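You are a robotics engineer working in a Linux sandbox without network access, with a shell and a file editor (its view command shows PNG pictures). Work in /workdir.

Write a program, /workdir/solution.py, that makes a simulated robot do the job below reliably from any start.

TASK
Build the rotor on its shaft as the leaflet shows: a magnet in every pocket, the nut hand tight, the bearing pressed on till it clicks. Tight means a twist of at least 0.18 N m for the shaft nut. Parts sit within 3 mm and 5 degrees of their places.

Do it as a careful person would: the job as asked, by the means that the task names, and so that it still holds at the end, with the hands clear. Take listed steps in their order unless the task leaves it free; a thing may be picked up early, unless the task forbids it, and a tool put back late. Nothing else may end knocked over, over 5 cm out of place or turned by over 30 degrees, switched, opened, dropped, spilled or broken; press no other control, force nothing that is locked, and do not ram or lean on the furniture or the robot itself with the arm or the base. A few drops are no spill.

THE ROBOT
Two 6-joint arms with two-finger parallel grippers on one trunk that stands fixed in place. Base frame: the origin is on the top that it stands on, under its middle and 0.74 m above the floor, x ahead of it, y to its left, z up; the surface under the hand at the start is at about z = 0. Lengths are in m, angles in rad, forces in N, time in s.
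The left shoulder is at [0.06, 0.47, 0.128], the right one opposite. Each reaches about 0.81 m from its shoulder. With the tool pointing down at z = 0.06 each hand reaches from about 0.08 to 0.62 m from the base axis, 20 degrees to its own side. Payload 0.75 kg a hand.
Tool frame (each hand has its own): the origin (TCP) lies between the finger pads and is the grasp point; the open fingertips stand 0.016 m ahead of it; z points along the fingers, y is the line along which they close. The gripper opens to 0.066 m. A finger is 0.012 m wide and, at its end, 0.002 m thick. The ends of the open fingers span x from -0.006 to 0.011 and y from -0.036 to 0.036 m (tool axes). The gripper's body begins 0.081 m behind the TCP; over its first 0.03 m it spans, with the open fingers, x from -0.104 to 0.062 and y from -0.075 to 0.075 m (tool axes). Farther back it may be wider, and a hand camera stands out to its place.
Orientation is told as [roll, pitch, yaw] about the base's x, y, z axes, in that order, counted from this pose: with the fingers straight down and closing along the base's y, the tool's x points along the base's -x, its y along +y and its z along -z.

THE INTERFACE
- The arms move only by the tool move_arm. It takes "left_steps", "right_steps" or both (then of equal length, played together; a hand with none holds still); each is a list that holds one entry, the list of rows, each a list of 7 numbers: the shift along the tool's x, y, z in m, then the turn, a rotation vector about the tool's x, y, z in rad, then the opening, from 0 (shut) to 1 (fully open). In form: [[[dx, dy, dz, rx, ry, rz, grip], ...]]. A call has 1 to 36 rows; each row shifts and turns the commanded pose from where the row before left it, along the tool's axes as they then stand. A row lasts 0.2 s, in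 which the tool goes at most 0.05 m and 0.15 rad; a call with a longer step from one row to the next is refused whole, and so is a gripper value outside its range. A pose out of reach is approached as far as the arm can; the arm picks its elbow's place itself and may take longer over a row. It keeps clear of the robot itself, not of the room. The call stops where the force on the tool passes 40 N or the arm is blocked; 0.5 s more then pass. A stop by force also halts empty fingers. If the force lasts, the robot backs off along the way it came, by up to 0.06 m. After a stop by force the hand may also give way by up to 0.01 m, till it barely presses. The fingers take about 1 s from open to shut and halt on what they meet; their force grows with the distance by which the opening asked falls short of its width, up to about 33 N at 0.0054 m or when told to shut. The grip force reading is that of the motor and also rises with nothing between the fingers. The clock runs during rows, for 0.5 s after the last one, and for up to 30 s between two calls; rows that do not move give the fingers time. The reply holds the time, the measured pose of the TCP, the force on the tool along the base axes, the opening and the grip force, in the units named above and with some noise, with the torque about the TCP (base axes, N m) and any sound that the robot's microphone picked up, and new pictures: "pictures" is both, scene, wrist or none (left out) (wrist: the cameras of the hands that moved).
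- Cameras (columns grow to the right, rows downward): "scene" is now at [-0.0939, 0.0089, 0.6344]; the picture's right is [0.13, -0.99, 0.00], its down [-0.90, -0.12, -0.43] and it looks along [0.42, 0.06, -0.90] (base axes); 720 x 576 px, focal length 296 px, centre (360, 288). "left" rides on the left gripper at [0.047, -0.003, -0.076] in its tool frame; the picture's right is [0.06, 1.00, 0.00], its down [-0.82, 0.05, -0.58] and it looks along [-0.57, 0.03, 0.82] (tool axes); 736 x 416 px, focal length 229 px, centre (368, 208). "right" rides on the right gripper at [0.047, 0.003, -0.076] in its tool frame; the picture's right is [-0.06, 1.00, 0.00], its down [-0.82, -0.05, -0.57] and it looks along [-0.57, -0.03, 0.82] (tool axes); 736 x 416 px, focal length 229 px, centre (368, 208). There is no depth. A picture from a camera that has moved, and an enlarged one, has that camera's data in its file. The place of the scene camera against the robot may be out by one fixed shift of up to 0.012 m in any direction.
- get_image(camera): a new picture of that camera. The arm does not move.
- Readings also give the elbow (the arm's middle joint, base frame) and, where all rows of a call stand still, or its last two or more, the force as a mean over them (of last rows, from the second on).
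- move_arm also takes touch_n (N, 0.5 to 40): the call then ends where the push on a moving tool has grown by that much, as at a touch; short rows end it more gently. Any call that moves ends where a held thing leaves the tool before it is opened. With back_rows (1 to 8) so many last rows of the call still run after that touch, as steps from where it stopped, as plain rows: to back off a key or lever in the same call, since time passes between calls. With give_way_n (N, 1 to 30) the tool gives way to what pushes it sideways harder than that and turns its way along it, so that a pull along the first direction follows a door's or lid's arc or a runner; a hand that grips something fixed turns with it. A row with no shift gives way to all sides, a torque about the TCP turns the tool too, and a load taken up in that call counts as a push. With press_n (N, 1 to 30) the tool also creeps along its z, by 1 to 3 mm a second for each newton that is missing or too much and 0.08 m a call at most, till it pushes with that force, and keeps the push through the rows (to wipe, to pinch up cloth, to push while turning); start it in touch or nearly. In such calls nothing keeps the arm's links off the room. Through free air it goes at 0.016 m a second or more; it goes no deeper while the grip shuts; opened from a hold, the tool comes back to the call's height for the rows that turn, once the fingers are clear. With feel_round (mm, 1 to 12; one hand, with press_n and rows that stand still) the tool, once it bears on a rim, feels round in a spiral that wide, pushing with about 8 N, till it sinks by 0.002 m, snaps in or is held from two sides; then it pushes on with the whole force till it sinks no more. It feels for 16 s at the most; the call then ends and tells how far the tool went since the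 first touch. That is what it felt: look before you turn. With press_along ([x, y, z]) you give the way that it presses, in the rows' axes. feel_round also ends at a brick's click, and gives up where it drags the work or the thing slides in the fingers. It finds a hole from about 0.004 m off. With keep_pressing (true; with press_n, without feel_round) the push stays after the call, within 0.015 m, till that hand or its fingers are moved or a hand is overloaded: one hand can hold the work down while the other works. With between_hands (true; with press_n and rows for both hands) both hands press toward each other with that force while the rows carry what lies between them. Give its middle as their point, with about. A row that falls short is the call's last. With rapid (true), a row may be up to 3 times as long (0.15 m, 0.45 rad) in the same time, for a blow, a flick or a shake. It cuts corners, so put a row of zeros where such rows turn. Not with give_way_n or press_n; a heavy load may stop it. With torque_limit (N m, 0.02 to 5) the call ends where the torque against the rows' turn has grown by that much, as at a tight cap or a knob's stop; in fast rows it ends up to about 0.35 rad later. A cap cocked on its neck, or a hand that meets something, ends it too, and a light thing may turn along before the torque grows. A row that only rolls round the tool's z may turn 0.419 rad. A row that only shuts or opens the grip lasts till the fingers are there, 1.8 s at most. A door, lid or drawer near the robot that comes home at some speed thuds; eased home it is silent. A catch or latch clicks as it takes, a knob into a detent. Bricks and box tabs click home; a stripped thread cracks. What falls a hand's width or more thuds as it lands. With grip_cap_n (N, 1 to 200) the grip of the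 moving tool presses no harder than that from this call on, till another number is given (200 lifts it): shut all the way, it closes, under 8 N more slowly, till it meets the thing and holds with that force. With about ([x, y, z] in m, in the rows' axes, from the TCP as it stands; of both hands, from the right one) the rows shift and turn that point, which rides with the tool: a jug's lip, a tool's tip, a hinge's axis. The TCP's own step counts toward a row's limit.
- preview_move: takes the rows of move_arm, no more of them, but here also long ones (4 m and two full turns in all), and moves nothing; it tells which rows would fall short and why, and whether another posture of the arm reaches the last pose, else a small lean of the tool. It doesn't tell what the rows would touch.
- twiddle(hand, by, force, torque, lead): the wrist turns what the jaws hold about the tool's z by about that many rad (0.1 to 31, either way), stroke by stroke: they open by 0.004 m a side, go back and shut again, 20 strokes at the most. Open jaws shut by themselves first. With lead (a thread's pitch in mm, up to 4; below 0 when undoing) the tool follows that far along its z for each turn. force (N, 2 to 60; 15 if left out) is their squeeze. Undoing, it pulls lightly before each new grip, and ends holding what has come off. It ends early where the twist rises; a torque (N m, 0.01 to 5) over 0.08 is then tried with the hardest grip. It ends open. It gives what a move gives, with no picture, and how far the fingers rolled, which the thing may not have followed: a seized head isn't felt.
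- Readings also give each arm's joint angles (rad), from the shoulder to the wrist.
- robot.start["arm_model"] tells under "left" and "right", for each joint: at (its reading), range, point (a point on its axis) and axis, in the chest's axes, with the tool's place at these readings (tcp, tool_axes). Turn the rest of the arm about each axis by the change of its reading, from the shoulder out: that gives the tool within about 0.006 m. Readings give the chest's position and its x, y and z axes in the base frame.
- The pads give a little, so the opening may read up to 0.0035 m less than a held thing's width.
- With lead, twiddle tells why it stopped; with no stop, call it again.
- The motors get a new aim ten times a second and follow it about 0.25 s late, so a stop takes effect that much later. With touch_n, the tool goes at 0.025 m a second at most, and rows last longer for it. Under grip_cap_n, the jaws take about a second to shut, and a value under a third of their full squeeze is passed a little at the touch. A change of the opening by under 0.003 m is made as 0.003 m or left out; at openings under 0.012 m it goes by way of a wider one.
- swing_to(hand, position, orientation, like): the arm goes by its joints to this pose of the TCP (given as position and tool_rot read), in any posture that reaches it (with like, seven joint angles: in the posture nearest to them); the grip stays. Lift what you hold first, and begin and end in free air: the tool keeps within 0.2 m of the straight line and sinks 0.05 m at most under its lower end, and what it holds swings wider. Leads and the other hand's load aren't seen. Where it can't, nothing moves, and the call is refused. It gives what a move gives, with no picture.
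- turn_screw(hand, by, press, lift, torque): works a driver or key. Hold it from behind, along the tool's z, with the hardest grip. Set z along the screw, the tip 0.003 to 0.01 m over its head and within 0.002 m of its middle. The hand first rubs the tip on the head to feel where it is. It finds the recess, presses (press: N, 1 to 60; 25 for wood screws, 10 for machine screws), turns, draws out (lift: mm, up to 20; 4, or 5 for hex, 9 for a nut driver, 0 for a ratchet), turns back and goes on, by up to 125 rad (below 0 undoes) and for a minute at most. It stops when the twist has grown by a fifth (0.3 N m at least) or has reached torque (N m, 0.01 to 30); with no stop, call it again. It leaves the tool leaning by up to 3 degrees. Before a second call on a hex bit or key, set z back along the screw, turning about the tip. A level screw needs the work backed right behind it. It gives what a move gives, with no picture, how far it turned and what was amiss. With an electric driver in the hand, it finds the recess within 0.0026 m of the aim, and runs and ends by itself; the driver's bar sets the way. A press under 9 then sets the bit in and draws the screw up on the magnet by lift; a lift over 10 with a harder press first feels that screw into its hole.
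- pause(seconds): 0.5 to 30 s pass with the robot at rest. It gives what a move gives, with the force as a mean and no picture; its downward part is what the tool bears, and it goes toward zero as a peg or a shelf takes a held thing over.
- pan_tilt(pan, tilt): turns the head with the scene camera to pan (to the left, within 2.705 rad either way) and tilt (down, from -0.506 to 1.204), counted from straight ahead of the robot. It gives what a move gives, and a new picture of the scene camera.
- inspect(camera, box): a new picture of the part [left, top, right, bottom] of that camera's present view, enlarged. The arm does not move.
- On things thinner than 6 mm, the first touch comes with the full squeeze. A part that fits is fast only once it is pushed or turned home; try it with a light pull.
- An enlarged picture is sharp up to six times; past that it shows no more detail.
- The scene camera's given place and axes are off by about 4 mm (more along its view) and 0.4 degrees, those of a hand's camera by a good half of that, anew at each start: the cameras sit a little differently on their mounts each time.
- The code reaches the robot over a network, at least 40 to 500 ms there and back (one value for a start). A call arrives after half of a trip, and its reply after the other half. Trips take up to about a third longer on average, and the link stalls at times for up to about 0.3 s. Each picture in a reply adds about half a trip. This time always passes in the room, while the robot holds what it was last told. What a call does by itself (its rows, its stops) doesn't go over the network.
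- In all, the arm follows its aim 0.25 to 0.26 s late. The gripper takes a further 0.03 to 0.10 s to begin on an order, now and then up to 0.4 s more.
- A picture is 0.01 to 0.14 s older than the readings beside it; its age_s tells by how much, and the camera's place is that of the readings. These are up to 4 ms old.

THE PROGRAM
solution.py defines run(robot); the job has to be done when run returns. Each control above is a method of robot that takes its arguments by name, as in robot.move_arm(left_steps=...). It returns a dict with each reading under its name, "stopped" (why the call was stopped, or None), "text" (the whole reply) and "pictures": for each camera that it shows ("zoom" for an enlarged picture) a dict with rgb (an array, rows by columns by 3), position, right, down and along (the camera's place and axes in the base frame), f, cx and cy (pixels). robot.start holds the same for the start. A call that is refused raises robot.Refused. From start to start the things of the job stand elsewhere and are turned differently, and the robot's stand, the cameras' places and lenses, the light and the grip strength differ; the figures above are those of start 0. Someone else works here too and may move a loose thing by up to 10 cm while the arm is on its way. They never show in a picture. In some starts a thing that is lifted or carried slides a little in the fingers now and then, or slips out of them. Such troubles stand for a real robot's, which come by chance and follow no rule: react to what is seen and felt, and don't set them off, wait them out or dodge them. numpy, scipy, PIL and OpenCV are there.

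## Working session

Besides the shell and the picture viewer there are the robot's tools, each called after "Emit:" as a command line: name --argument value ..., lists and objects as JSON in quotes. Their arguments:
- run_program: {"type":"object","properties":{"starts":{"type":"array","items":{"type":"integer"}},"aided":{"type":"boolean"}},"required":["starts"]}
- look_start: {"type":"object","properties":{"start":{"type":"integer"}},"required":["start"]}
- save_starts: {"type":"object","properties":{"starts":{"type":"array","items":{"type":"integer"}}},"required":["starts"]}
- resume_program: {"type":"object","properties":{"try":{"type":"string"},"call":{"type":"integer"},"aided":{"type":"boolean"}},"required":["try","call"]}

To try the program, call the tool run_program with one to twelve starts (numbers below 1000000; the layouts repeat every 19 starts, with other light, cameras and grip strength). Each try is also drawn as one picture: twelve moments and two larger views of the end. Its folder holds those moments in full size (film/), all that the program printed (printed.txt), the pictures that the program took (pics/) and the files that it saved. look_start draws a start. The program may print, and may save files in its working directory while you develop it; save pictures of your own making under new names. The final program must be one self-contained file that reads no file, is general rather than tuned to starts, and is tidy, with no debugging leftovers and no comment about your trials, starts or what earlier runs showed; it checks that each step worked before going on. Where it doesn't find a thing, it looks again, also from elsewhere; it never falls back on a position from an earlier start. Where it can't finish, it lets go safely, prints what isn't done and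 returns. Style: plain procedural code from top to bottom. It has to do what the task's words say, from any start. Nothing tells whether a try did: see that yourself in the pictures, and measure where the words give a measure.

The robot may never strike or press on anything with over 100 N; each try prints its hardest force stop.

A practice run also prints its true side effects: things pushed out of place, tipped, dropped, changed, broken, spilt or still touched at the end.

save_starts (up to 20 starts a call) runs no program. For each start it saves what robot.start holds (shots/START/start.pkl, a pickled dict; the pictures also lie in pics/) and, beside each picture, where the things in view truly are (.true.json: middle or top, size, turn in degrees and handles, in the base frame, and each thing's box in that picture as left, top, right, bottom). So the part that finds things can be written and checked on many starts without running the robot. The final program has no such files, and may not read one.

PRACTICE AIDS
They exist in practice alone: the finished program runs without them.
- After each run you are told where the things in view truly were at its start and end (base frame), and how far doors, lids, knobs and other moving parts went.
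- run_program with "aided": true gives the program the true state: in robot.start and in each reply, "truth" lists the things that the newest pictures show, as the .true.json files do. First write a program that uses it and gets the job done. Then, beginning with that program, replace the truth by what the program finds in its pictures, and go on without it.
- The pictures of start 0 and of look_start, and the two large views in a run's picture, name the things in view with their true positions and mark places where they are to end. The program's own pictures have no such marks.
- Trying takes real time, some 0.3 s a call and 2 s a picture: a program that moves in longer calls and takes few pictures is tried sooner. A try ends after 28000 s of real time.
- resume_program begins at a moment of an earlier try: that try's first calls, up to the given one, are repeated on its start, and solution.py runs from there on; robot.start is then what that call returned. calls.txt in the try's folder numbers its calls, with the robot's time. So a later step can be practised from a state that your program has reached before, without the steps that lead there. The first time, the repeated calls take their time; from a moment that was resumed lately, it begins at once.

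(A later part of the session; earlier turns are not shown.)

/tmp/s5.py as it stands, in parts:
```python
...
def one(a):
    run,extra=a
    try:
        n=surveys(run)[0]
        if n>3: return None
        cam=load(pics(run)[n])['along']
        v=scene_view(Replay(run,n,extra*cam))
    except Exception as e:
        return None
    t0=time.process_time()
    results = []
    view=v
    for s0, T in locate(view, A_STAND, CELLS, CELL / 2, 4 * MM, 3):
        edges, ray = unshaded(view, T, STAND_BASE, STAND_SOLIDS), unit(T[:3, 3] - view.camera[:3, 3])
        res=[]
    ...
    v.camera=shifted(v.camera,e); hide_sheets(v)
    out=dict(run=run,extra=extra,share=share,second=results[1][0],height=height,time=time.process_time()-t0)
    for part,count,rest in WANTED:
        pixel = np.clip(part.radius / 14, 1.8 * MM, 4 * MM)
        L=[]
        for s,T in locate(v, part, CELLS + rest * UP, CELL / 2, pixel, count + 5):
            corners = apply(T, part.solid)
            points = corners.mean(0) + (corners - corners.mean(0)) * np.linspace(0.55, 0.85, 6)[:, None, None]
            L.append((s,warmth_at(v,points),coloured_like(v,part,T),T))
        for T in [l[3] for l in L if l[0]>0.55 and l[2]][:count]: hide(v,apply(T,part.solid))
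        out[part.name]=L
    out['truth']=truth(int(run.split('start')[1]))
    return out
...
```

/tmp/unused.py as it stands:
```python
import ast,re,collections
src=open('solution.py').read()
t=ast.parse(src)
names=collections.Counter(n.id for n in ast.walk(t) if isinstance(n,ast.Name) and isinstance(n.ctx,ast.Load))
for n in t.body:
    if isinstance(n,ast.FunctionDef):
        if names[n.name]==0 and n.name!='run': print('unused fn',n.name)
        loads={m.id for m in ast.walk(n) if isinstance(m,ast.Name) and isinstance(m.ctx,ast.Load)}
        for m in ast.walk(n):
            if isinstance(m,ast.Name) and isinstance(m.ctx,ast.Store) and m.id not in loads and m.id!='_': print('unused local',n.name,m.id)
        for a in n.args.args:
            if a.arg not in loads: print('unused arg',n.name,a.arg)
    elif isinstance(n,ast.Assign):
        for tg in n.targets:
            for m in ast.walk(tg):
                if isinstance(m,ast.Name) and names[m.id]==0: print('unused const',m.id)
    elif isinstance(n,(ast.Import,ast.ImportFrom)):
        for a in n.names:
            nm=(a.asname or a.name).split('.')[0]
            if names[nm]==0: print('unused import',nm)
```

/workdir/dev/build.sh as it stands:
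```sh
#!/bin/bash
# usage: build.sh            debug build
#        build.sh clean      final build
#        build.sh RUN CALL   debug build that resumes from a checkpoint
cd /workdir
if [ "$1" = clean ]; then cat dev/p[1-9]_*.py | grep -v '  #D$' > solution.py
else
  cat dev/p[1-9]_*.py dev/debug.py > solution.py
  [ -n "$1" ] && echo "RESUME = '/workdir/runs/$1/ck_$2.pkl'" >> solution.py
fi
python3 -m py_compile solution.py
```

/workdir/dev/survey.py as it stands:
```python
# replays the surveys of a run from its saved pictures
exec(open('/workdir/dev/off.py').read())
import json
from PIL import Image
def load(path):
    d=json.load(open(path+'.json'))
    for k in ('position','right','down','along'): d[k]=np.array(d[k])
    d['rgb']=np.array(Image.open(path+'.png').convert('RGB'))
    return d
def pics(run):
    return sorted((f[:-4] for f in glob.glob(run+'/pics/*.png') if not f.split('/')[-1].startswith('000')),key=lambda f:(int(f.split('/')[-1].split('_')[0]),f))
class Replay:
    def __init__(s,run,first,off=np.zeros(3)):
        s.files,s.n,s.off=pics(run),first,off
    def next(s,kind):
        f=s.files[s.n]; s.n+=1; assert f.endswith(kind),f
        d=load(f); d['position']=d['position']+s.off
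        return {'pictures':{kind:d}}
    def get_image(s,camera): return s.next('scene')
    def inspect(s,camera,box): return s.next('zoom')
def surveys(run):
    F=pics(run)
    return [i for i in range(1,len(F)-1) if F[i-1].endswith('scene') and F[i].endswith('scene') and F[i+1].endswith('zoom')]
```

```bash
cd /workdir && while pgrep -f s5.py >/dev/null && [ ! -f /tmp/s5_1.pkl ]; do sleep 5; done; python3 /tmp/s6.py 1
```

```text
119 stand certainty [0.62 0.66 0.71 0.79] second [0.2  0.24 0.29] height [-19.1  -17.57  -5.89  19.27  31.87] time 0.4560036670756301
BAD runs/030_start10 0.018 disc [(np.float64(0.96), 1.76, 50), (np.float64(0.96), 1.72, 46), (np.float64(0.89), 1.1, 115), (np.float64(0.41), 1.21, 244)]
BAD runs/030_start10 0.018 stack [(np.float64(0.97), 1.0, 50), (np.float64(0.33), 0.91, 546), (np.float64(0.25), 0.91, 560), (np.float64(0.25), 0.99, 202)]
BAD runs/030_start10 0.018 bearing [(np.float64(0.99), 1.55, 49), (np.float64(0.35), 2.01, 150), (np.float64(0.3), 0.89, 182), (np.float64(0.3), 2.12, 184)]
BAD runs/030_start10 0.018 nut [(np.float64(0.99), 0.93, 51), (np.float64(0.37), 1.01, 279), (np.float64(0.29), 1.0, 308), (np.float64(0.25), 1.04, 233)]
BAD runs/030_start14 0.018 tray [(np.float64(0.82), 1.64, 19), (np.float64(0.5), 1.09, 710), (np.float64(0.41), 1.25, 81), (np.float64(0.12), 1.06, 381)]
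BAD runs/030_start14 0.018 bearing [(np.float64(0.99), 1.26, 18), (np.float64(0.33), 1.6, 261), (np.float64(0.25), 1.56, 226), (np.float64(0.2), 0.98, 446)]
BAD runs/031_start16 0.018 bearing [(np.float64(0.92), 1.41, 18), (np.float64(0.89), 1.39, 2), (np.float64(0.3), 1.91, 128), (np.float64(0.27), 2.07, 64)]
BAD runs/030_start18 -0.018 tray [(np.float64(1.0), 1.21, 609), (np.float64(0.76), 2.02, 17), (np.float64(0.36), 1.21, 700), (np.float64(0.16), 1.03, 255)]
BAD runs/030_start18 -0.018 bearing [(np.float64(0.43), 0.97, 18), (np.float64(0.21), 0.97, 303), (np.float64(0.13), 1.11, 374), (np.float64(0.12), 1.09, 333)]
BAD runs/030_start18 -0.018 nut [(np.float64(0.92), 0.99, 17), (np.float64(0.42), 0.97, 297), (np.float64(0.35), 1.04, 214), (np.float64(0.31), 0.98, 247)]
BAD runs/032_start42 0.018 disc [(np.float64(1.0), 1.44, 44), (np.float64(0.97), 1.05, 166), (np.float64(0.91), 1.54, 50), (np.float64(0.39), 1.16, 246)]
BAD runs/032_start42 0.018 stack [(np.float64(0.98), 0.95, 52), (np.float64(0.26), 0.91, 658), (np.float64(0.24), 0.9, 472), (np.float64(0.21), 0.98, 284)]
BAD runs/032_start42 0.018 bearing [(np.float64(1.0), 1.32, 32), (np.float64(0.41), 0.99, 335), (np.float64(0.3), 1.82, 148), (np.float64(0.26), 1.87, 120)]
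BAD runs/032_start42 0.018 nut [(np.float64(0.95), 1.01, 48), (np.float64(0.44), 1.01, 191), (np.float64(0.38), 1.05, 212), (np.float64(0.35), 1.06, 240)]
BAD runs/033_start52 0.018 disc [(np.float64(1.0), 1.67, 51), (np.float64(1.0), 1.65, 46), (np.float64(0.98), 1.07, 120), (np.float64(0.41), 1.2, 246)]
BAD runs/033_start52 0.018 stack [(np.float64(0.98), 0.96, 50), (np.float64(0.28), 0.92, 618), (np.float64(0.26), 0.99, 272), (np.float64(0.23), 0.93, 639)]
BAD runs/033_start52 0.018 bearing [(np.float64(1.0), 1.35, 31), (np.float64(0.4), 1.89, 202), (np.float64(0.37), 0.96, 492), (np.float64(0.17), 1.1, 551)]
BAD runs/033_start52 0.018 nut [(np.float64(0.7), 0.95, 52), (np.float64(0.44), 1.0, 178), (np.float64(0.41), 1.0, 160), (np.float64(0.31), 1.05, 106)]
BAD runs/033_start54 0.018 bearing [(np.float64(0.99), 1.35, 19), (np.float64(0.24), 1.9, 62), (np.float64(0.2), 0.94, 336), (np.float64(0.19), 1.81, 127)]
BAD runs/033_start56 0.018 nut [(np.float64(0.98), 1.0, 19), (np.float64(0.36), 1.06, 270), (np.float64(0.28), 0.99, 4), (np.float64(0.25), 1.07, 219)]
BAD runs/034_start66 -0.018 tray [(np.float64(1.0), 1.19, 609), (np.float64(0.84), 1.19, 709), (np.float64(0.76), 1.97, 17), (np.float64(0.4), 1.19, 699)]
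BAD runs/034_start66 -0.018 nut [(np.float64(0.97), 0.92, 17), (np.float64(0.39), 1.05, 435), (np.float64(0.33), 1.12, 364), (np.float64(0.3), 1.06, 357)]
BAD runs/036_start70 0.018 tray [(np.float64(0.96), 1.19, 785), (np.float64(0.88), 1.19, 707), (np.float64(0.85), 1.19, 704), (np.float64(0.82), 1.93, 17)]
BAD runs/036_start70 0.018 bearing [(np.float64(1.0), 1.36, 16), (np.float64(0.25), 0.93, 74), (np.float64(0.24), 1.18, 696), (np.float64(0.21), 1.93, 198)]
BAD runs/036_start70 0.018 nut [(np.float64(0.99), 0.92, 17), (np.float64(0.54), 0.92, 3), (np.float64(0.42), 1.04, 386), (np.float64(0.32), 1.07, 173)]
BAD runs/035_start72 -0.018 tray [(np.float64(1.0), 1.13, 608), (np.float64(0.88), 1.13, 707), (np.float64(0.64), 1.71, 16), (np.float64(0.24), 1.07, 384)]
BAD runs/035_start72 -0.018 disc [(np.float64(1.0), 1.68, 48), (np.float64(1.0), 1.65, 49), (np.float64(0.77), 1.07, 234), (np.float64(0.41), 1.13, 177)]
BAD runs/035_start72 -0.018 stack [(np.float64(0.97), 1.03, 52), (np.float64(0.31), 0.98, 63), (np.float64(0.21), 0.99, 349), (np.float64(0.18), 1.0, 371)]
BAD runs/035_start72 -0.018 bearing [(np.float64(0.99), 1.35, 48), (np.float64(0.25), 0.9, 322), (np.float64(0.1), 1.79, 217), (np.float64(0.08), 1.74, 188)]
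BAD runs/035_start72 -0.018 nut [(np.float64(0.96), 0.92, 35), (np.float64(0.39), 1.04, 472), (np.float64(0.35), 0.98, 419), (np.float64(0.33), 1.08, 410)]
BAD runs/036_start74 0.018 disc [(np.float64(1.0), 1.72, 52), (np.float64(1.0), 1.69, 45), (np.float64(0.79), 1.08, 155), (np.float64(0.41), 1.18, 245)]
BAD runs/036_start74 0.018 stack [(np.float64(0.98), 1.02, 52), (np.float64(0.25), 0.96, 39), (np.float64(0.2), 0.93, 762), (np.float64(0.2), 1.01, 348)]
BAD runs/036_start74 0.018 bearing [(np.float64(1.0), 1.38, 48), (np.float64(0.35), 1.74, 186), (np.float64(0.23), 1.71, 203), (np.float64(0.19), 0.9, 314)]
BAD runs/036_start74 0.018 nut [(np.float64(0.97), 0.96, 51), (np.float64(0.36), 1.65, 279), (np.float64(0.28), 1.0, 249), (np.float64(0.26), 1.03, 291)]
BAD runs/036_start76 0.018 bearing [(np.float64(0.92), 1.31, 19), (np.float64(0.76), 1.31, 1), (np.float64(0.25), 1.09, 165), (np.float64(0.24), 1.68, 110)]
BAD runs/036_start78 0.018 nut [(np.float64(0.96), 0.95, 18), (np.float64(0.42), 0.93, 5), (np.float64(0.33), 1.07, 270), (np.float64(0.29), 0.99, 224)]
BAD runs/036_start80 -0.018 bearing [(np.float64(0.98), 1.33, 16), (np.float64(0.21), 0.99, 300), (np.float64(0.18), 1.16, 749), (np.float64(0.02), 1.66, 500)]
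BAD runs/036_start80 -0.018 nut [(np.float64(0.5), 0.99, 2), (np.float64(0.35), 1.06, 205), (np.float64(0.35), 0.98, 171), (np.float64(0.35), 1.0, 144)]
BAD runs/037_start90 -0.018 tray [(np.float64(1.0), 1.16, 609), (np.float64(0.86), 2.03, 17), (np.float64(0.84), 1.17, 709), (np.float64(0.24), 1.05, 793)]
BAD runs/037_start90 -0.018 bearing [(np.float64(1.0), 1.35, 18), (np.float64(0.29), 0.97, 447), (np.float64(0.15), 1.09, 465), (np.float64(0.14), 1.09, 500)]
BAD runs/037_start92 -0.018 tray [(np.float64(0.96), 1.18, 607), (np.float64(0.92), 1.18, 705), (np.float64(0.74), 1.87, 16), (np.float64(0.52), 1.18, 697)]
BAD runs/037_start92 -0.018 bearing [(np.float64(0.59), 1.02, 17), (np.float64(0.27), 0.94, 334), (np.float64(0.18), 1.18, 677), (np.float64(0.16), 1.1, 322)]
BAD runs/039_start94 -0.018 disc [(np.float64(1.0), 1.72, 48), (np.float64(1.0), 1.66, 49), (np.float64(1.0), 1.07, 210), (np.float64(0.41), 1.16, 178)]
BAD runs/039_start94 -0.018 stack [(np.float64(0.99), 0.99, 51), (np.float64(0.25), 1.0, 269), (np.float64(0.24), 1.01, 285), (np.float64(0.19), 1.04, 254)]
BAD runs/039_start94 -0.018 bearing [(np.float64(1.0), 1.38, 52), (np.float64(0.34), 0.95, 305), (np.float64(0.19), 1.08, 302), (np.float64(0.17), 1.1, 337)]
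BAD runs/039_start94 -0.018 nut [(np.float64(0.99), 0.98, 48), (np.float64(0.43), 1.02, 223), (np.float64(0.36), 1.0, 196), (np.float64(0.33), 1.03, 221)]
BAD runs/039_start104 -0.018 tray [(np.float64(1.0), 1.15, 633), (np.float64(0.74), 1.8, 15), (np.float64(0.6), 1.15, 742), (np.float64(0.36), 1.15, 698)]
BAD runs/039_start104 -0.018 disc [(np.float64(1.0), 1.54, 47), (np.float64(1.0), 1.45, 49), (np.float64(0.96), 1.07, 102), (np.float64(0.42), 1.15, 175)]
BAD runs/039_start104 -0.018 stack [(np.float64(0.99), 1.05, 50), (np.float64(0.21), 0.99, 297), (np.float64(0.19), 0.98, 302), (np.float64(0.19), 1.04, 274)]
BAD runs/039_start104 -0.018 bearing [(np.float64(1.0), 1.33, 50), (np.float64(0.17), 0.92, 357), (np.float64(0.14), 1.15, 443), (np.float64(0.11), 1.08, 213)]
BAD runs/039_start104 -0.018 nut [(np.float64(0.97), 0.93, 34), (np.float64(0.38), 1.01, 411), (np.float64(0.35), 1.04, 398), (np.float64(0.31), 1.05, 328)]
BAD runs/039_start98 -0.018 tray [(np.float64(1.0), 1.26, 606), (np.float64(0.8), 2.14, 17), (np.float64(0.8), 1.26, 702), (np.float64(0.22), 1.11, 382)]
BAD runs/039_start98 -0.018 nut [(np.float64(0.96), 0.87, 18), (np.float64(0.37), 0.99, 461), (np.float64(0.36), 1.1, 501), (np.float64(0.33), 0.98, 448)]
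BAD runs/040_start108 0.018 bearing [(np.float64(1.0), 1.38, 18), (np.float64(0.33), 2.06, 103), (np.float64(0.29), 1.82, 164), (np.float64(0.23), 0.92, 54)]
BAD runs/040_start108 0.018 nut [(np.float64(0.99), 0.93, 19), (np.float64(0.39), 1.06, 174), (np.float64(0.35), 1.08, 647), (np.float64(0.33), 1.05, 386)]
BAD runs/040_start110 0.018 nut [(np.float64(0.99), 0.9, 20), (np.float64(0.33), 1.04, 496), (np.float64(0.29), 1.0, 516), (np.float64(0.25), 1.05, 417)]
BAD runs/040_start114 -0.018 tray [(np.float64(0.84), 1.17, 708), (np.float64(0.68), 1.86, 16), (np.float64(0.52), 1.16, 612), (np.float64(0.24), 1.06, 747)]
BAD runs/040_start114 -0.018 disc [(np.float64(1.0), 1.7, 48), (np.float64(1.0), 1.67, 48), (np.float64(0.97), 1.07, 211), (np.float64(0.24), 1.17, 170)]
BAD runs/040_start114 -0.018 stack [(np.float64(0.96), 0.98, 51), (np.float64(0.22), 0.99, 349), (np.float64(0.21), 1.04, 338), (np.float64(0.2), 1.0, 370)]
BAD runs/040_start114 -0.018 bearing [(np.float64(1.0), 1.37, 34), (np.float64(0.18), 0.91, 256), (np.float64(0.18), 1.08, 186), (np.float64(0.04), 1.7, 466)]
BAD runs/040_start114 -0.018 nut [(np.float64(1.0), 0.92, 52), (np.float64(0.42), 1.04, 376), (np.float64(0.33), 0.99, 328), (np.float64(0.32), 1.06, 326)]
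BAD runs/041_start118 0.018 bearing [(np.float64(1.0), 1.36, 18), (np.float64(0.34), 0.99, 298), (np.float64(0.3), 1.89, 114), (np.float64(0.27), 2.05, 73)]
BAD runs/042_start1000 -0.018 tray [(np.float64(1.0), 1.17, 609), (np.float64(0.92), 1.18, 766), (np.float64(0.74), 1.97, 15), (np.float64(0.73), 1.17, 660)]
BAD runs/042_start1000 -0.018 nut [(np.float64(0.5), 1.04, 2), (np.float64(0.48), 1.15, 327), (np.float64(0.39), 1.04, 146), (np.float64(0.33), 1.0, 120)]
BAD runs/042_start1002 0.018 tray [(np.float64(1.0), 1.15, 710), (np.float64(0.82), 1.98, 18), (np.float64(0.32), 1.42, 85), (np.float64(0.18), 1.08, 382)]
BAD runs/042_start1002 0.018 disc [(np.float64(1.0), 1.65, 46), (np.float64(0.98), 1.69, 51), (np.float64(0.91), 1.08, 118), (np.float64(0.38), 1.15, 245)]
BAD runs/042_start1002 0.018 stack [(np.float64(0.99), 1.01, 51), (np.float64(0.22), 0.99, 272), (np.float64(0.2), 0.93, 618), (np.float64(0.19), 0.94, 460)]
BAD runs/042_start1002 0.018 bearing [(np.float64(1.0), 1.31, 32), (np.float64(0.21), 1.9, 271), (np.float64(0.21), 0.98, 492), (np.float64(0.08), 2.02, 149)]
BAD runs/042_start1002 0.018 nut [(np.float64(0.95), 1.02, 50), (np.float64(0.41), 1.0, 180), (np.float64(0.33), 1.01, 160), (np.float64(0.33), 1.03, 138)]
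BAD runs/042_start1004 0.018 disc [(np.float64(1.0), 1.76, 44), (np.float64(0.96), 1.13, 126), (np.float64(0.89), 1.8, 50), (np.float64(0.29), 2.13, 346)]
BAD runs/042_start1004 0.018 stack [(np.float64(0.98), 1.1, 48), (np.float64(0.23), 0.98, 521), (np.float64(0.22), 0.95, 721), (np.float64(0.21), 0.95, 237)]
BAD runs/042_start1004 0.018 bearing [(np.float64(1.0), 1.41, 32), (np.float64(0.65), 1.3, 52), (np.float64(0.24), 2.15, 78), (np.float64(0.24), 0.92, 385)]
BAD runs/042_start1004 0.018 nut [(np.float64(0.93), 0.97, 51), (np.float64(0.42), 1.18, 279), (np.float64(0.36), 1.03, 232), (np.float64(0.33), 1.05, 176)]
BAD runs/042_start1006 0.018 nut [(np.float64(0.63), 0.97, 13), (np.float64(0.36), 0.99, 8), (np.float64(0.33), 1.06, 213), (np.float64(0.28), 1.05, 271)]
BAD runs/042_start1010 0.018 nut [(np.float64(1.0), 0.91, 20), (np.float64(0.33), 1.07, 497), (np.float64(0.32), 0.98, 445), (np.float64(0.27), 1.09, 449)]
BAD runs/045_start1012 0.018 disc [(np.float64(0.96), 1.77, 49), (np.float64(0.95), 1.75, 47), (np.float64(0.74), 1.08, 112), (np.float64(0.45), 1.14, 241)]
BAD runs/045_start1012 0.018 stack [(np.float64(0.98), 1.04, 50), (np.float64(0.24), 1.0, 321), (np.float64(0.24), 0.97, 40), (np.float64(0.17), 0.98, 686)]
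BAD runs/045_start1012 0.018 bearing [(np.float64(0.98), 1.42, 48), (np.float64(0.31), 1.83, 210), (np.float64(0.29), 0.92, 274), (np.float64(0.24), 1.84, 223)]
BAD runs/045_start1012 0.018 nut [(np.float64(0.98), 0.96, 53), (np.float64(0.4), 1.8, 170), (np.float64(0.35), 1.0, 438), (np.float64(0.28), 0.99, 412)]
BAD runs/045_start1014 0.018 disc [(np.float64(0.84), 1.7, 43), (np.float64(0.79), 1.07, 145), (np.float64(0.68), 1.73, 49), (np.float64(0.41), 1.15, 240)]
BAD runs/045_start1014 0.018 stack [(np.float64(0.98), 0.95, 51), (np.float64(0.3), 1.02, 333), (np.float64(0.22), 0.99, 293), (np.float64(0.21), 0.93, 623)]
BAD runs/045_start1014 0.018 bearing [(np.float64(0.93), 1.42, 48), (np.float64(0.25), 0.9, 218), (np.float64(0.18), 1.16, 429), (np.float64(0.12), 1.08, 62)]
BAD runs/045_start1014 0.018 nut [(np.float64(0.99), 0.94, 52), (np.float64(0.45), 0.99, 344), (np.float64(0.35), 0.99, 359), (np.float64(0.27), 0.99, 318)]
BAD runs/045_start1016 0.018 nut [(np.float64(0.98), 0.92, 19), (np.float64(0.36), 1.05, 433), (np.float64(0.29), 1.07, 384), (np.float64(0.29), 1.07, 354)]
BAD runs/045_start1020 0.018 bearing [(np.float64(0.99), 1.37, 17), (np.float64(0.34), 2.0, 103), (np.float64(0.21), 1.93, 162), (np.float64(0.15), 0.92, 74)]
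BAD runs/045_start1020 0.018 nut [(np.float64(0.98), 0.92, 18), (np.float64(0.5), 0.9, 6), (np.float64(0.35), 1.02, 342), (np.float64(0.23), 0.97, 337)]
BAD runs/052_start122 0.018 tray [(np.float64(1.0), 1.17, 713), (np.float64(0.82), 1.91, 18), (np.float64(0.76), 1.17, 613), (np.float64(0.34), 1.37, 89)]
BAD runs/052_start124 -0.018 disc [(np.float64(1.0), 1.79, 49), (np.float64(0.96), 1.83, 47), (np.float64(0.6), 1.12, 129), (np.float64(0.41), 1.23, 174)]
BAD runs/052_start124 -0.018 stack [(np.float64(0.97), 1.1, 50), (np.float64(0.25), 0.96, 442), (np.float64(0.19), 0.99, 242), (np.float64(0.19), 0.94, 412)]
BAD runs/052_start124 -0.018 bearing [(np.float64(1.0), 1.51, 50), (np.float64(0.23), 0.9, 168), (np.float64(0.14), 1.22, 593), (np.float64(0.12), 2.21, 214)]
BAD runs/052_start124 -0.018 nut [(np.float64(0.95), 0.94, 51), (np.float64(0.38), 1.08, 266), (np.float64(0.36), 1.03, 199), (np.float64(0.35), 1.0, 492)]
BAD runs/052_start128 0.018 tray [(np.float64(1.0), 1.12, 713), (np.float64(0.82), 1.78, 17), (np.float64(0.8), 1.12, 612), (np.float64(0.34), 1.31, 88)]
BAD runs/052_start128 0.018 bearing [(np.float64(0.99), 1.28, 17), (np.float64(0.25), 1.69, 262), (np.float64(0.23), 1.68, 227), (np.float64(0.22), 0.99, 447)]
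BAD runs/053_start1026 -0.018 bearing [(np.float64(0.35), 0.98, 2), (np.float64(0.22), 0.89, 280), (np.float64(0.02), 2.0, 209), (np.float64(0.0), 1.82, 419)]
BAD runs/053_start1028 -0.018 disc [(np.float64(0.75), 1.7, 49), (np.float64(0.72), 1.72, 49), (np.float64(0.67), 1.08, 145), (np.float64(0.42), 1.19, 173)]
BAD runs/053_start1028 -0.018 stack [(np.float64(0.99), 1.0, 51), (np.float64(0.21), 1.03, 374), (np.float64(0.2), 0.99, 402), (np.float64(0.2), 0.92, 372)]
BAD runs/053_start1028 -0.018 bearing [(np.float64(1.0), 1.4, 51), (np.float64(0.12), 1.09, 253), (np.float64(0.12), 1.1, 232), (np.float64(0.1), 1.71, 305)]
BAD runs/053_start1028 -0.018 nut [(np.float64(0.38), 0.99, 180), (np.float64(0.35), 1.05, 229), (np.float64(0.35), 0.98, 37), (np.float64(0.32), 1.07, 151)]
BAD runs/053_start1030 -0.018 tray [(np.float64(1.0), 1.19, 609), (np.float64(0.8), 1.19, 709), (np.float64(0.74), 2.03, 16), (np.float64(0.44), 1.19, 699)]
BAD runs/053_start1030 -0.018 disc [(np.float64(1.0), 1.75, 49), (np.float64(0.93), 1.78, 46), (np.float64(0.74), 1.09, 162), (np.float64(0.41), 1.19, 179)]
BAD runs/053_start1030 -0.018 stack [(np.float64(0.97), 1.05, 50), (np.float64(0.24), 1.02, 319), (np.float64(0.23), 1.0, 344), (np.float64(0.19), 0.99, 344)]
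BAD runs/053_start1030 -0.018 bearing [(np.float64(1.0), 1.31, 33), (np.float64(0.17), 0.99, 265), (np.float64(0.1), 1.1, 408), (np.float64(0.1), 1.09, 357)]
BAD runs/053_start1030 -0.018 nut [(np.float64(0.55), 0.98, 46), (np.float64(0.44), 1.06, 152), (np.float64(0.32), 1.05, 156), (np.float64(0.29), 1.04, 157)]
BAD runs/053_start1032 0.018 disc [(np.float64(0.95), 1.58, 51), (np.float64(0.91), 1.61, 51), (np.float64(0.88), 1.04, 170), (np.float64(0.41), 1.1, 245)]
BAD runs/053_start1032 0.018 stack [(np.float64(0.99), 0.94, 51), (np.float64(0.31), 0.92, 31), (np.float64(0.22), 0.98, 399), (np.float64(0.2), 0.91, 820)]
BAD runs/053_start1032 0.018 bearing [(np.float64(0.96), 1.28, 50), (np.float64(0.25), 0.95, 136), (np.float64(0.16), 1.03, 13), (np.float64(0.12), 1.13, 464)]
BAD runs/053_start1032 0.018 nut [(np.float64(0.96), 0.99, 49), (np.float64(0.37), 1.0, 152), (np.float64(0.31), 1.04, 108), (np.float64(0.31), 1.07, 144)]
BAD runs/053_start1034 0.018 tray [(np.float64(1.0), 1.13, 708), (np.float64(0.82), 1.71, 18), (np.float64(0.8), 1.13, 611), (np.float64(0.34), 1.27, 87)]
BAD runs/053_start1034 0.018 disc [(np.float64(0.96), 1.59, 46), (np.float64(0.89), 1.61, 51), (np.float64(0.72), 1.07, 164), (np.float64(0.41), 1.13, 243)]
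BAD runs/053_start1034 0.018 stack [(np.float64(1.0), 0.96, 51), (np.float64(0.23), 1.0, 300), (np.float64(0.2), 0.92, 616), (np.float64(0.18), 1.06, 299)]
BAD runs/053_start1034 0.018 bearing [(np.float64(0.99), 1.32, 51), (np.float64(0.22), 1.64, 122), (np.float64(0.22), 0.91, 46), (np.float64(0.18), 1.14, 173)]
BAD runs/053_start1034 0.018 nut [(np.float64(0.95), 0.94, 51), (np.float64(0.41), 1.0, 348), (np.float64(0.31), 1.05, 279), (np.float64(0.26), 0.99, 330)]
BAD runs/065_start1036 -0.018 disc [(np.float64(1.0), 1.74, 47), (np.float64(1.0), 1.72, 49), (np.float64(0.91), 1.12, 130), (np.float64(0.42), 1.22, 176)]
BAD runs/065_start1036 -0.018 stack [(np.float64(0.99), 1.06, 51), (np.float64(0.21), 0.94, 439), (np.float64(0.2), 1.0, 243), (np.float64(0.19), 0.92, 411)]
BAD runs/065_start1036 -0.018 bearing [(np.float64(1.0), 1.47, 50), (np.float64(0.32), 1.21, 624), (np.float64(0.22), 0.92, 169), (np.float64(0.14), 1.1, 61)]
BAD runs/065_start1036 -0.018 nut [(np.float64(0.99), 0.95, 52), (np.float64(0.41), 1.05, 266), (np.float64(0.41), 0.99, 217), (np.float64(0.38), 1.05, 283)]
BAD runs/065_start1040 0.018 bearing [(np.float64(1.0), 1.31, 19), (np.float64(0.35), 1.82, 175), (np.float64(0.26), 1.96, 116), (np.float64(0.25), 0.97, 446)]
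BAD runs/065_start1042 -0.018 bearing [(np.float64(0.44), 0.97, 1), (np.float64(0.35), 0.94, 334), (np.float64(0.18), 1.2, 669), (np.float64(0.17), 1.06, 325)]
BAD runs/065_start1044 0.018 nut [(np.float64(0.89), 1.0, 19), (np.float64(0.43), 0.98, 2), (np.float64(0.35), 1.05, 270), (np.float64(0.31), 1.06, 217)]
BAD runs/066_start1048 -0.018 tray [(np.float64(1.0), 1.15, 632), (np.float64(0.68), 1.8, 17), (np.float64(0.64), 1.15, 629), (np.float64(0.18), 1.08, 727)]
BAD runs/066_start1048 -0.018 nut [(np.float64(0.67), 0.94, 19), (np.float64(0.39), 1.03, 464), (np.float64(0.28), 0.99, 447), (np.float64(0.26), 0.94, 25)]
BAD runs/066_start1050 -0.018 tray [(np.float64(1.0), 1.15, 608), (np.float64(0.76), 1.15, 707), (np.float64(0.62), 1.77, 17), (np.float64(0.29), 1.16, 338)]
BAD runs/068_start1054 0.018 disc [(np.float64(0.48), 1.64, 70), (np.float64(0.43), 1.09, 161), (np.float64(0.31), 1.14, 207), (np.float64(0.28), 1.94, 396)]
BAD runs/068_start1054 0.018 stack [(np.float64(0.25), 0.92, 397), (np.float64(0.25), 1.62, 106), (np.float64(0.24), 0.96, 472), (np.float64(0.21), 0.99, 263)]
BAD runs/066_start1058 -0.018 tray [(np.float64(1.0), 1.2, 634), (np.float64(0.96), 1.2, 785), (np.float64(0.82), 1.91, 17), (np.float64(0.32), 1.2, 741)]
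BAD runs/066_start1058 -0.018 bearing [(np.float64(0.98), 1.36, 19), (np.float64(0.22), 0.91, 91), (np.float64(0.2), 1.09, 833), (np.float64(0.16), 1.2, 879)]
BAD runs/066_start1058 -0.018 nut [(np.float64(0.98), 0.92, 18), (np.float64(0.42), 1.02, 639), (np.float64(0.33), 1.03, 342), (np.float64(0.28), 1.04, 690)]
BAD runs/069_start134 0.018 tray [(np.float64(1.0), 1.12, 634), (np.float64(0.68), 1.81, 19), (np.float64(0.29), 1.3, 88), (np.float64(0.17), 1.01, 273)]
BAD runs/069_start136 -0.018 tray [(np.float64(1.0), 1.16, 608), (np.float64(0.74), 1.78, 17), (np.float64(0.64), 1.17, 703), (np.float64(0.64), 1.16, 636)]
BAD runs/069_start136 -0.018 nut [(np.float64(0.99), 0.93, 17), (np.float64(0.31), 1.05, 419), (np.float64(0.29), 0.99, 448), (np.float64(0.27), 1.03, 463)]
BAD runs/069_start142 -0.018 tray [(np.float64(1.0), 1.19, 608), (np.float64(0.84), 1.19, 706), (np.float64(0.78), 1.94, 13), (np.float64(0.44), 1.18, 699)]
BAD runs/069_start142 -0.018 nut [(np.float64(0.97), 0.93, 14), (np.float64(0.47), 1.07, 437), (np.float64(0.39), 1.09, 353), (np.float64(0.35), 1.07, 406)]
BAD runs/070_start1060 0.018 nut [(np.float64(1.0), 0.89, 19), (np.float64(0.57), 0.9, 6), (np.float64(0.33), 1.04, 460), (np.float64(0.33), 0.97, 447)]
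BAD runs/070_start1064 -0.018 tray [(np.float64(0.64), 2.02, 17), (np.float64(0.64), 1.19, 665), (np.float64(0.24), 1.09, 745), (np.float64(0.15), 1.04, 129)]
BAD runs/070_start1064 -0.018 bearing [(np.float64(1.0), 1.43, 17), (np.float64(0.15), 0.92, 279), (np.float64(0.1), 1.09, 233), (np.float64(0.02), 2.08, 178)]
BAD runs/070_start1066 -0.018 nut [(np.float64(0.55), 0.94, 5), (np.float64(0.44), 1.06, 195), (np.float64(0.39), 1.01, 225), (np.float64(0.35), 1.11, 240)]
BAD runs/071_start1076 -0.018 disc [(np.float64(1.0), 1.6, 49), (np.float64(1.0), 1.4, 49), (np.float64(0.82), 1.09, 118), (np.float64(0.45), 1.12, 175)]
BAD runs/071_start1076 -0.018 stack [(np.float64(0.99), 1.08, 49), (np.float64(0.36), 0.98, 301), (np.float64(0.27), 0.93, 359), (np.float64(0.23), 1.0, 263)]
BAD runs/071_start1076 -0.018 bearing [(np.float64(0.99), 1.38, 51), (np.float64(0.29), 1.12, 731), (np.float64(0.22), 1.07, 391), (np.float64(0.16), 1.12, 593)]
BAD runs/071_start1076 -0.018 nut [(np.float64(0.71), 1.05, 53), (np.float64(0.44), 1.05, 137), (np.float64(0.42), 1.1, 530), (np.float64(0.42), 0.98, 337)]
BAD runs/071_start1078 -0.018 tray [(np.float64(1.0), 1.2, 608), (np.float64(0.92), 1.92, 16), (np.float64(0.84), 1.2, 707), (np.float64(0.64), 1.2, 639)]
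BAD runs/071_start1078 -0.018 bearing [(np.float64(0.99), 1.35, 17), (np.float64(0.4), 0.97, 447), (np.float64(0.16), 1.08, 465), (np.float64(0.14), 1.1, 511)]
BAD runs/076_start1080 0.018 nut [(np.float64(0.69), 1.43, 354), (np.float64(0.61), 0.93, 1), (np.float64(0.36), 1.07, 227), (np.float64(0.32), 1.02, 245)]
BAD runs/076_start1082 0.018 nut [(np.float64(0.93), 0.98, 17), (np.float64(0.35), 1.03, 269), (np.float64(0.35), 1.06, 298), (np.float64(0.31), 1.06, 220)]
BAD runs/077_start147 0.018 tray [(np.float64(0.82), 1.86, 18), (np.float64(0.5), 1.07, 634), (np.float64(0.34), 1.36, 88), (np.float64(0.24), 1.12, 430)]
BAD runs/077_start147 0.018 disc [(np.float64(1.0), 1.7, 50), (np.float64(1.0), 1.64, 46), (np.float64(0.98), 1.08, 118), (np.float64(0.25), 1.8, 239)]
BAD runs/077_start147 0.018 stack [(np.float64(0.99), 1.05, 50), (np.float64(0.32), 1.06, 418), (np.float64(0.22), 1.06, 415), (np.float64(0.22), 1.0, 272)]
BAD runs/077_start147 0.018 bearing [(np.float64(1.0), 1.33, 32), (np.float64(0.31), 1.8, 271), (np.float64(0.29), 1.77, 302), (np.float64(0.2), 0.98, 492)]
BAD runs/077_start147 0.018 nut [(np.float64(0.53), 0.98, 50), (np.float64(0.5), 1.03, 161), (np.float64(0.45), 1.01, 179), (np.float64(0.3), 1.06, 104)]
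BAD runs/077_start149 -0.018 tray [(np.float64(1.0), 1.22, 608), (np.float64(0.8), 1.22, 706), (np.float64(0.74), 2.11, 16), (np.float64(0.12), 1.05, 251)]
BAD runs/077_start149 -0.018 bearing [(np.float64(1.0), 1.41, 17), (np.float64(0.15), 0.91, 333), (np.float64(0.04), 1.83, 530), (np.float64(0.04), 1.78, 445)]
BAD runs/077_start151 0.018 nut [(np.float64(0.94), 1.0, 20), (np.float64(0.36), 1.01, 212), (np.float64(0.32), 1.0, 270), (np.float64(0.29), 1.06, 220)]
BAD runs/078_start1097 0.018 disc [(np.float64(1.0), 1.74, 46), (np.float64(1.0), 1.76, 50), (np.float64(0.83), 1.1, 117), (np.float64(0.25), 2.05, 343)]
BAD runs/078_start1097 0.018 stack [(np.float64(0.98), 1.04, 51), (np.float64(0.16), 0.94, 465), (np.float64(0.16), 1.0, 276), (np.float64(0.14), 0.94, 619)]
BAD runs/078_start1097 0.018 bearing [(np.float64(1.0), 1.36, 32), (np.float64(0.37), 1.87, 199), (np.float64(0.22), 2.07, 150), (np.float64(0.22), 0.97, 492)]
BAD runs/078_start1097 0.018 nut [(np.float64(0.98), 1.01, 50), (np.float64(0.33), 1.06, 105), (np.float64(0.32), 1.04, 160), (np.float64(0.29), 1.1, 112)]
BAD runs/078_start1099 -0.018 tray [(np.float64(1.0), 1.2, 607), (np.float64(0.88), 1.2, 705), (np.float64(0.72), 1.99, 17), (np.float64(0.44), 1.21, 695)]
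BAD runs/078_start1099 -0.018 disc [(np.float64(0.98), 1.72, 48), (np.float64(0.91), 1.13, 94), (np.float64(0.79), 1.75, 46), (np.float64(0.45), 1.2, 177)]
BAD runs/078_start1099 -0.018 stack [(np.float64(0.97), 1.12, 47), (np.float64(0.2), 1.03, 294), (np.float64(0.19), 0.99, 326), (np.float64(0.15), 1.0, 291)]
BAD runs/078_start1099 -0.018 bearing [(np.float64(0.77), 1.2, 32), (np.float64(0.23), 0.92, 284), (np.float64(0.13), 1.11, 327), (np.float64(0.13), 1.09, 286)]
BAD runs/078_start1099 -0.018 nut [(np.float64(0.97), 0.98, 51), (np.float64(0.55), 1.15, 258), (np.float64(0.33), 1.02, 241), (np.float64(0.31), 1.05, 227)]
BAD runs/078_start1101 0.018 bearing [(np.float64(0.98), 1.39, 18), (np.float64(0.68), 1.32, 2), (np.float64(0.3), 2.05, 97), (np.float64(0.24), 1.85, 162)]
BAD runs/078_start1101 0.018 nut [(np.float64(0.92), 0.99, 18), (np.float64(0.43), 0.98, 213), (np.float64(0.38), 1.16, 302), (np.float64(0.31), 1.05, 218)]
stand err [0. 0. 0.] share [0.78 0.82 0.83 0.9 ] warm [0.85 0.89 0.95] | false share [0.22 0.28 0.31] false warm None 0
tray err [1.56 2.57 5.16] share [0.62 0.66 0.76 0.88] warm [1.65 1.97 2.2 ] | false share [0.82 0.89 0.92] false warm [1.1  1.19 2.14] 237
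disc err [1.59 2.74 4.34] share [0.65 0.78 0.89 1.  ] warm [1.47 1.71 1.93] | false share [1. 1. 1.] false warm [1.04 1.09 1.83] 162
stack err [1.18 2.14 3.73] share [0.95 0.95 0.97 0.98] warm [0.91 1.02 1.14] | false share [0.27 0.99 1.  ] false warm [0.94 1.03 1.12] 22
bearing err [1.41 2.48 3.27] share [0.35 0.56 0.95 1.  ] warm [0.97 1.4  1.56] | false share [0.35 1.   1.  ] false warm [1.02 1.36 1.55] 43
nut err [1.76 4.56 7.52] share [0.23 0.34 0.54 0.96] warm [0.84 0.94 1.08] | false share [0.44 0.99 1.  ] false warm [0.87 0.95 1.43] 44
```

```bash
cd /workdir && sed -i 's/v=scene_view(Replay(run,n,extra\*cam))/v=scene_view(Replay(run,n)); v.camera=shifted(v.camera,extra*cam)/; s/L.append((s,warmth_at(v,points),coloured_like(v,part,T),T))/L.append((s,warmth_at(v,points),coloured_like(v,part,T,1.45 if part is A_TRAY else 1.23),T))/' /tmp/s5.py && python3 /tmp/s5.py 1 && python3 /tmp/s6.py 1 | sed 's/np.float64//g' | cut -c1-200 | tail -25
```

```text
121
121
121 stand certainty [0.7  0.71 0.73 0.85] second [0.2  0.24 0.28] height [-22.85 -20.36  -9.34  21.94  35.22] time 0.47614572212396694
BAD runs/036_start80 -0.018 nut [((0.4), 0.99, 1), ((0.32), 1.02, 143), ((0.3), 0.98, 168), ((0.29), 1.04, 137)]
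BAD runs/042_start1000 -0.018 nut [((0.53), 1.02, 3), ((0.47), 1.0, 145), ((0.35), 1.06, 547), ((0.28), 0.99, 118)]
BAD runs/052_start126 0.018 nut [((0.47), 1.02, 1), ((0.4), 1.07, 87), ((0.33), 1.0, 161), ((0.31), 1.0, 331)]
BAD runs/068_start1054 0.018 disc [((0.53), 1.63, 68), ((0.43), 1.09, 161), ((0.31), 1.14, 206), ((0.21), 0.99, 137)]
BAD runs/068_start1054 0.018 stack [((0.33), 0.9, 398), ((0.27), 0.98, 263), ((0.22), 1.62, 106), ((0.22), 1.02, 260)]
BAD runs/071_start1078 -0.018 nut [((0.44), 0.96, 3), ((0.39), 1.05, 117), ((0.36), 1.02, 168), ((0.32), 1.04, 188)]
stand err [0. 0. 0.] share [0.79 0.81 0.84 0.89] warm [0.85 0.89 0.96] | false share [0.23 0.27 0.31] false warm None 0
tray err [1.63 2.65 3.75] share [0.82 0.88 0.88 1.  ] warm [1.64 1.96 2.15] | false share None false warm [1.1  1.18 1.26] 233
disc err [1.44 2.62 4.19] share [0.66 0.74 0.93 1.  ] warm [1.4  1.71 1.94] | false share [0.21 0.46 0.53] false warm [1.04 1.08 1.15] 120
stack err [0.76 1.68 3.28] share [0.95 0.96 0.98 0.99] warm [0.91 1.02 1.13] | false share [0.25 0.31 0.38] false warm None 0
bearing err [0.8  1.98 5.37] share [0.95 0.96 0.98 1.  ] warm [1.26 1.39 1.56] | false share [0.25 0.37 0.43] false warm None 0
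nut err [0.91 2.95 5.29] share [0.4  0.49 0.69 0.98] warm [0.84 0.94 1.08] | false share [0.4  0.48 0.55] false warm None 0
```

```bash
cd /workdir && dev/build.sh clean && md5sum solution.py && grep -nE 'log\(|state\(|DBG|HOOK|pickle|open\(' solution.py; awk 'length>120' solution.py | wc -l; python3 /tmp/unused.py; mkdir -p dev/old/v18 && cp dev/p*_*.py solution.py dev/old/v18/; python3 dev/pockets.py '078_*' | tail -15
```

```text
e27ea5d4d47340e4537346edc2331d5c  solution.py
420:    return np.exp(np.average(np.log(good + 0.02), weights=1 / alike.sum(1))) * min(1, 1.5 * seen.mean())
0Traceback (most recent call last):
  File "/workdir/dev/pockets.py", line 14, in <module>
    stand=info[-1][1]
          ~~~~^^^^
IndexError: list index out of range
```

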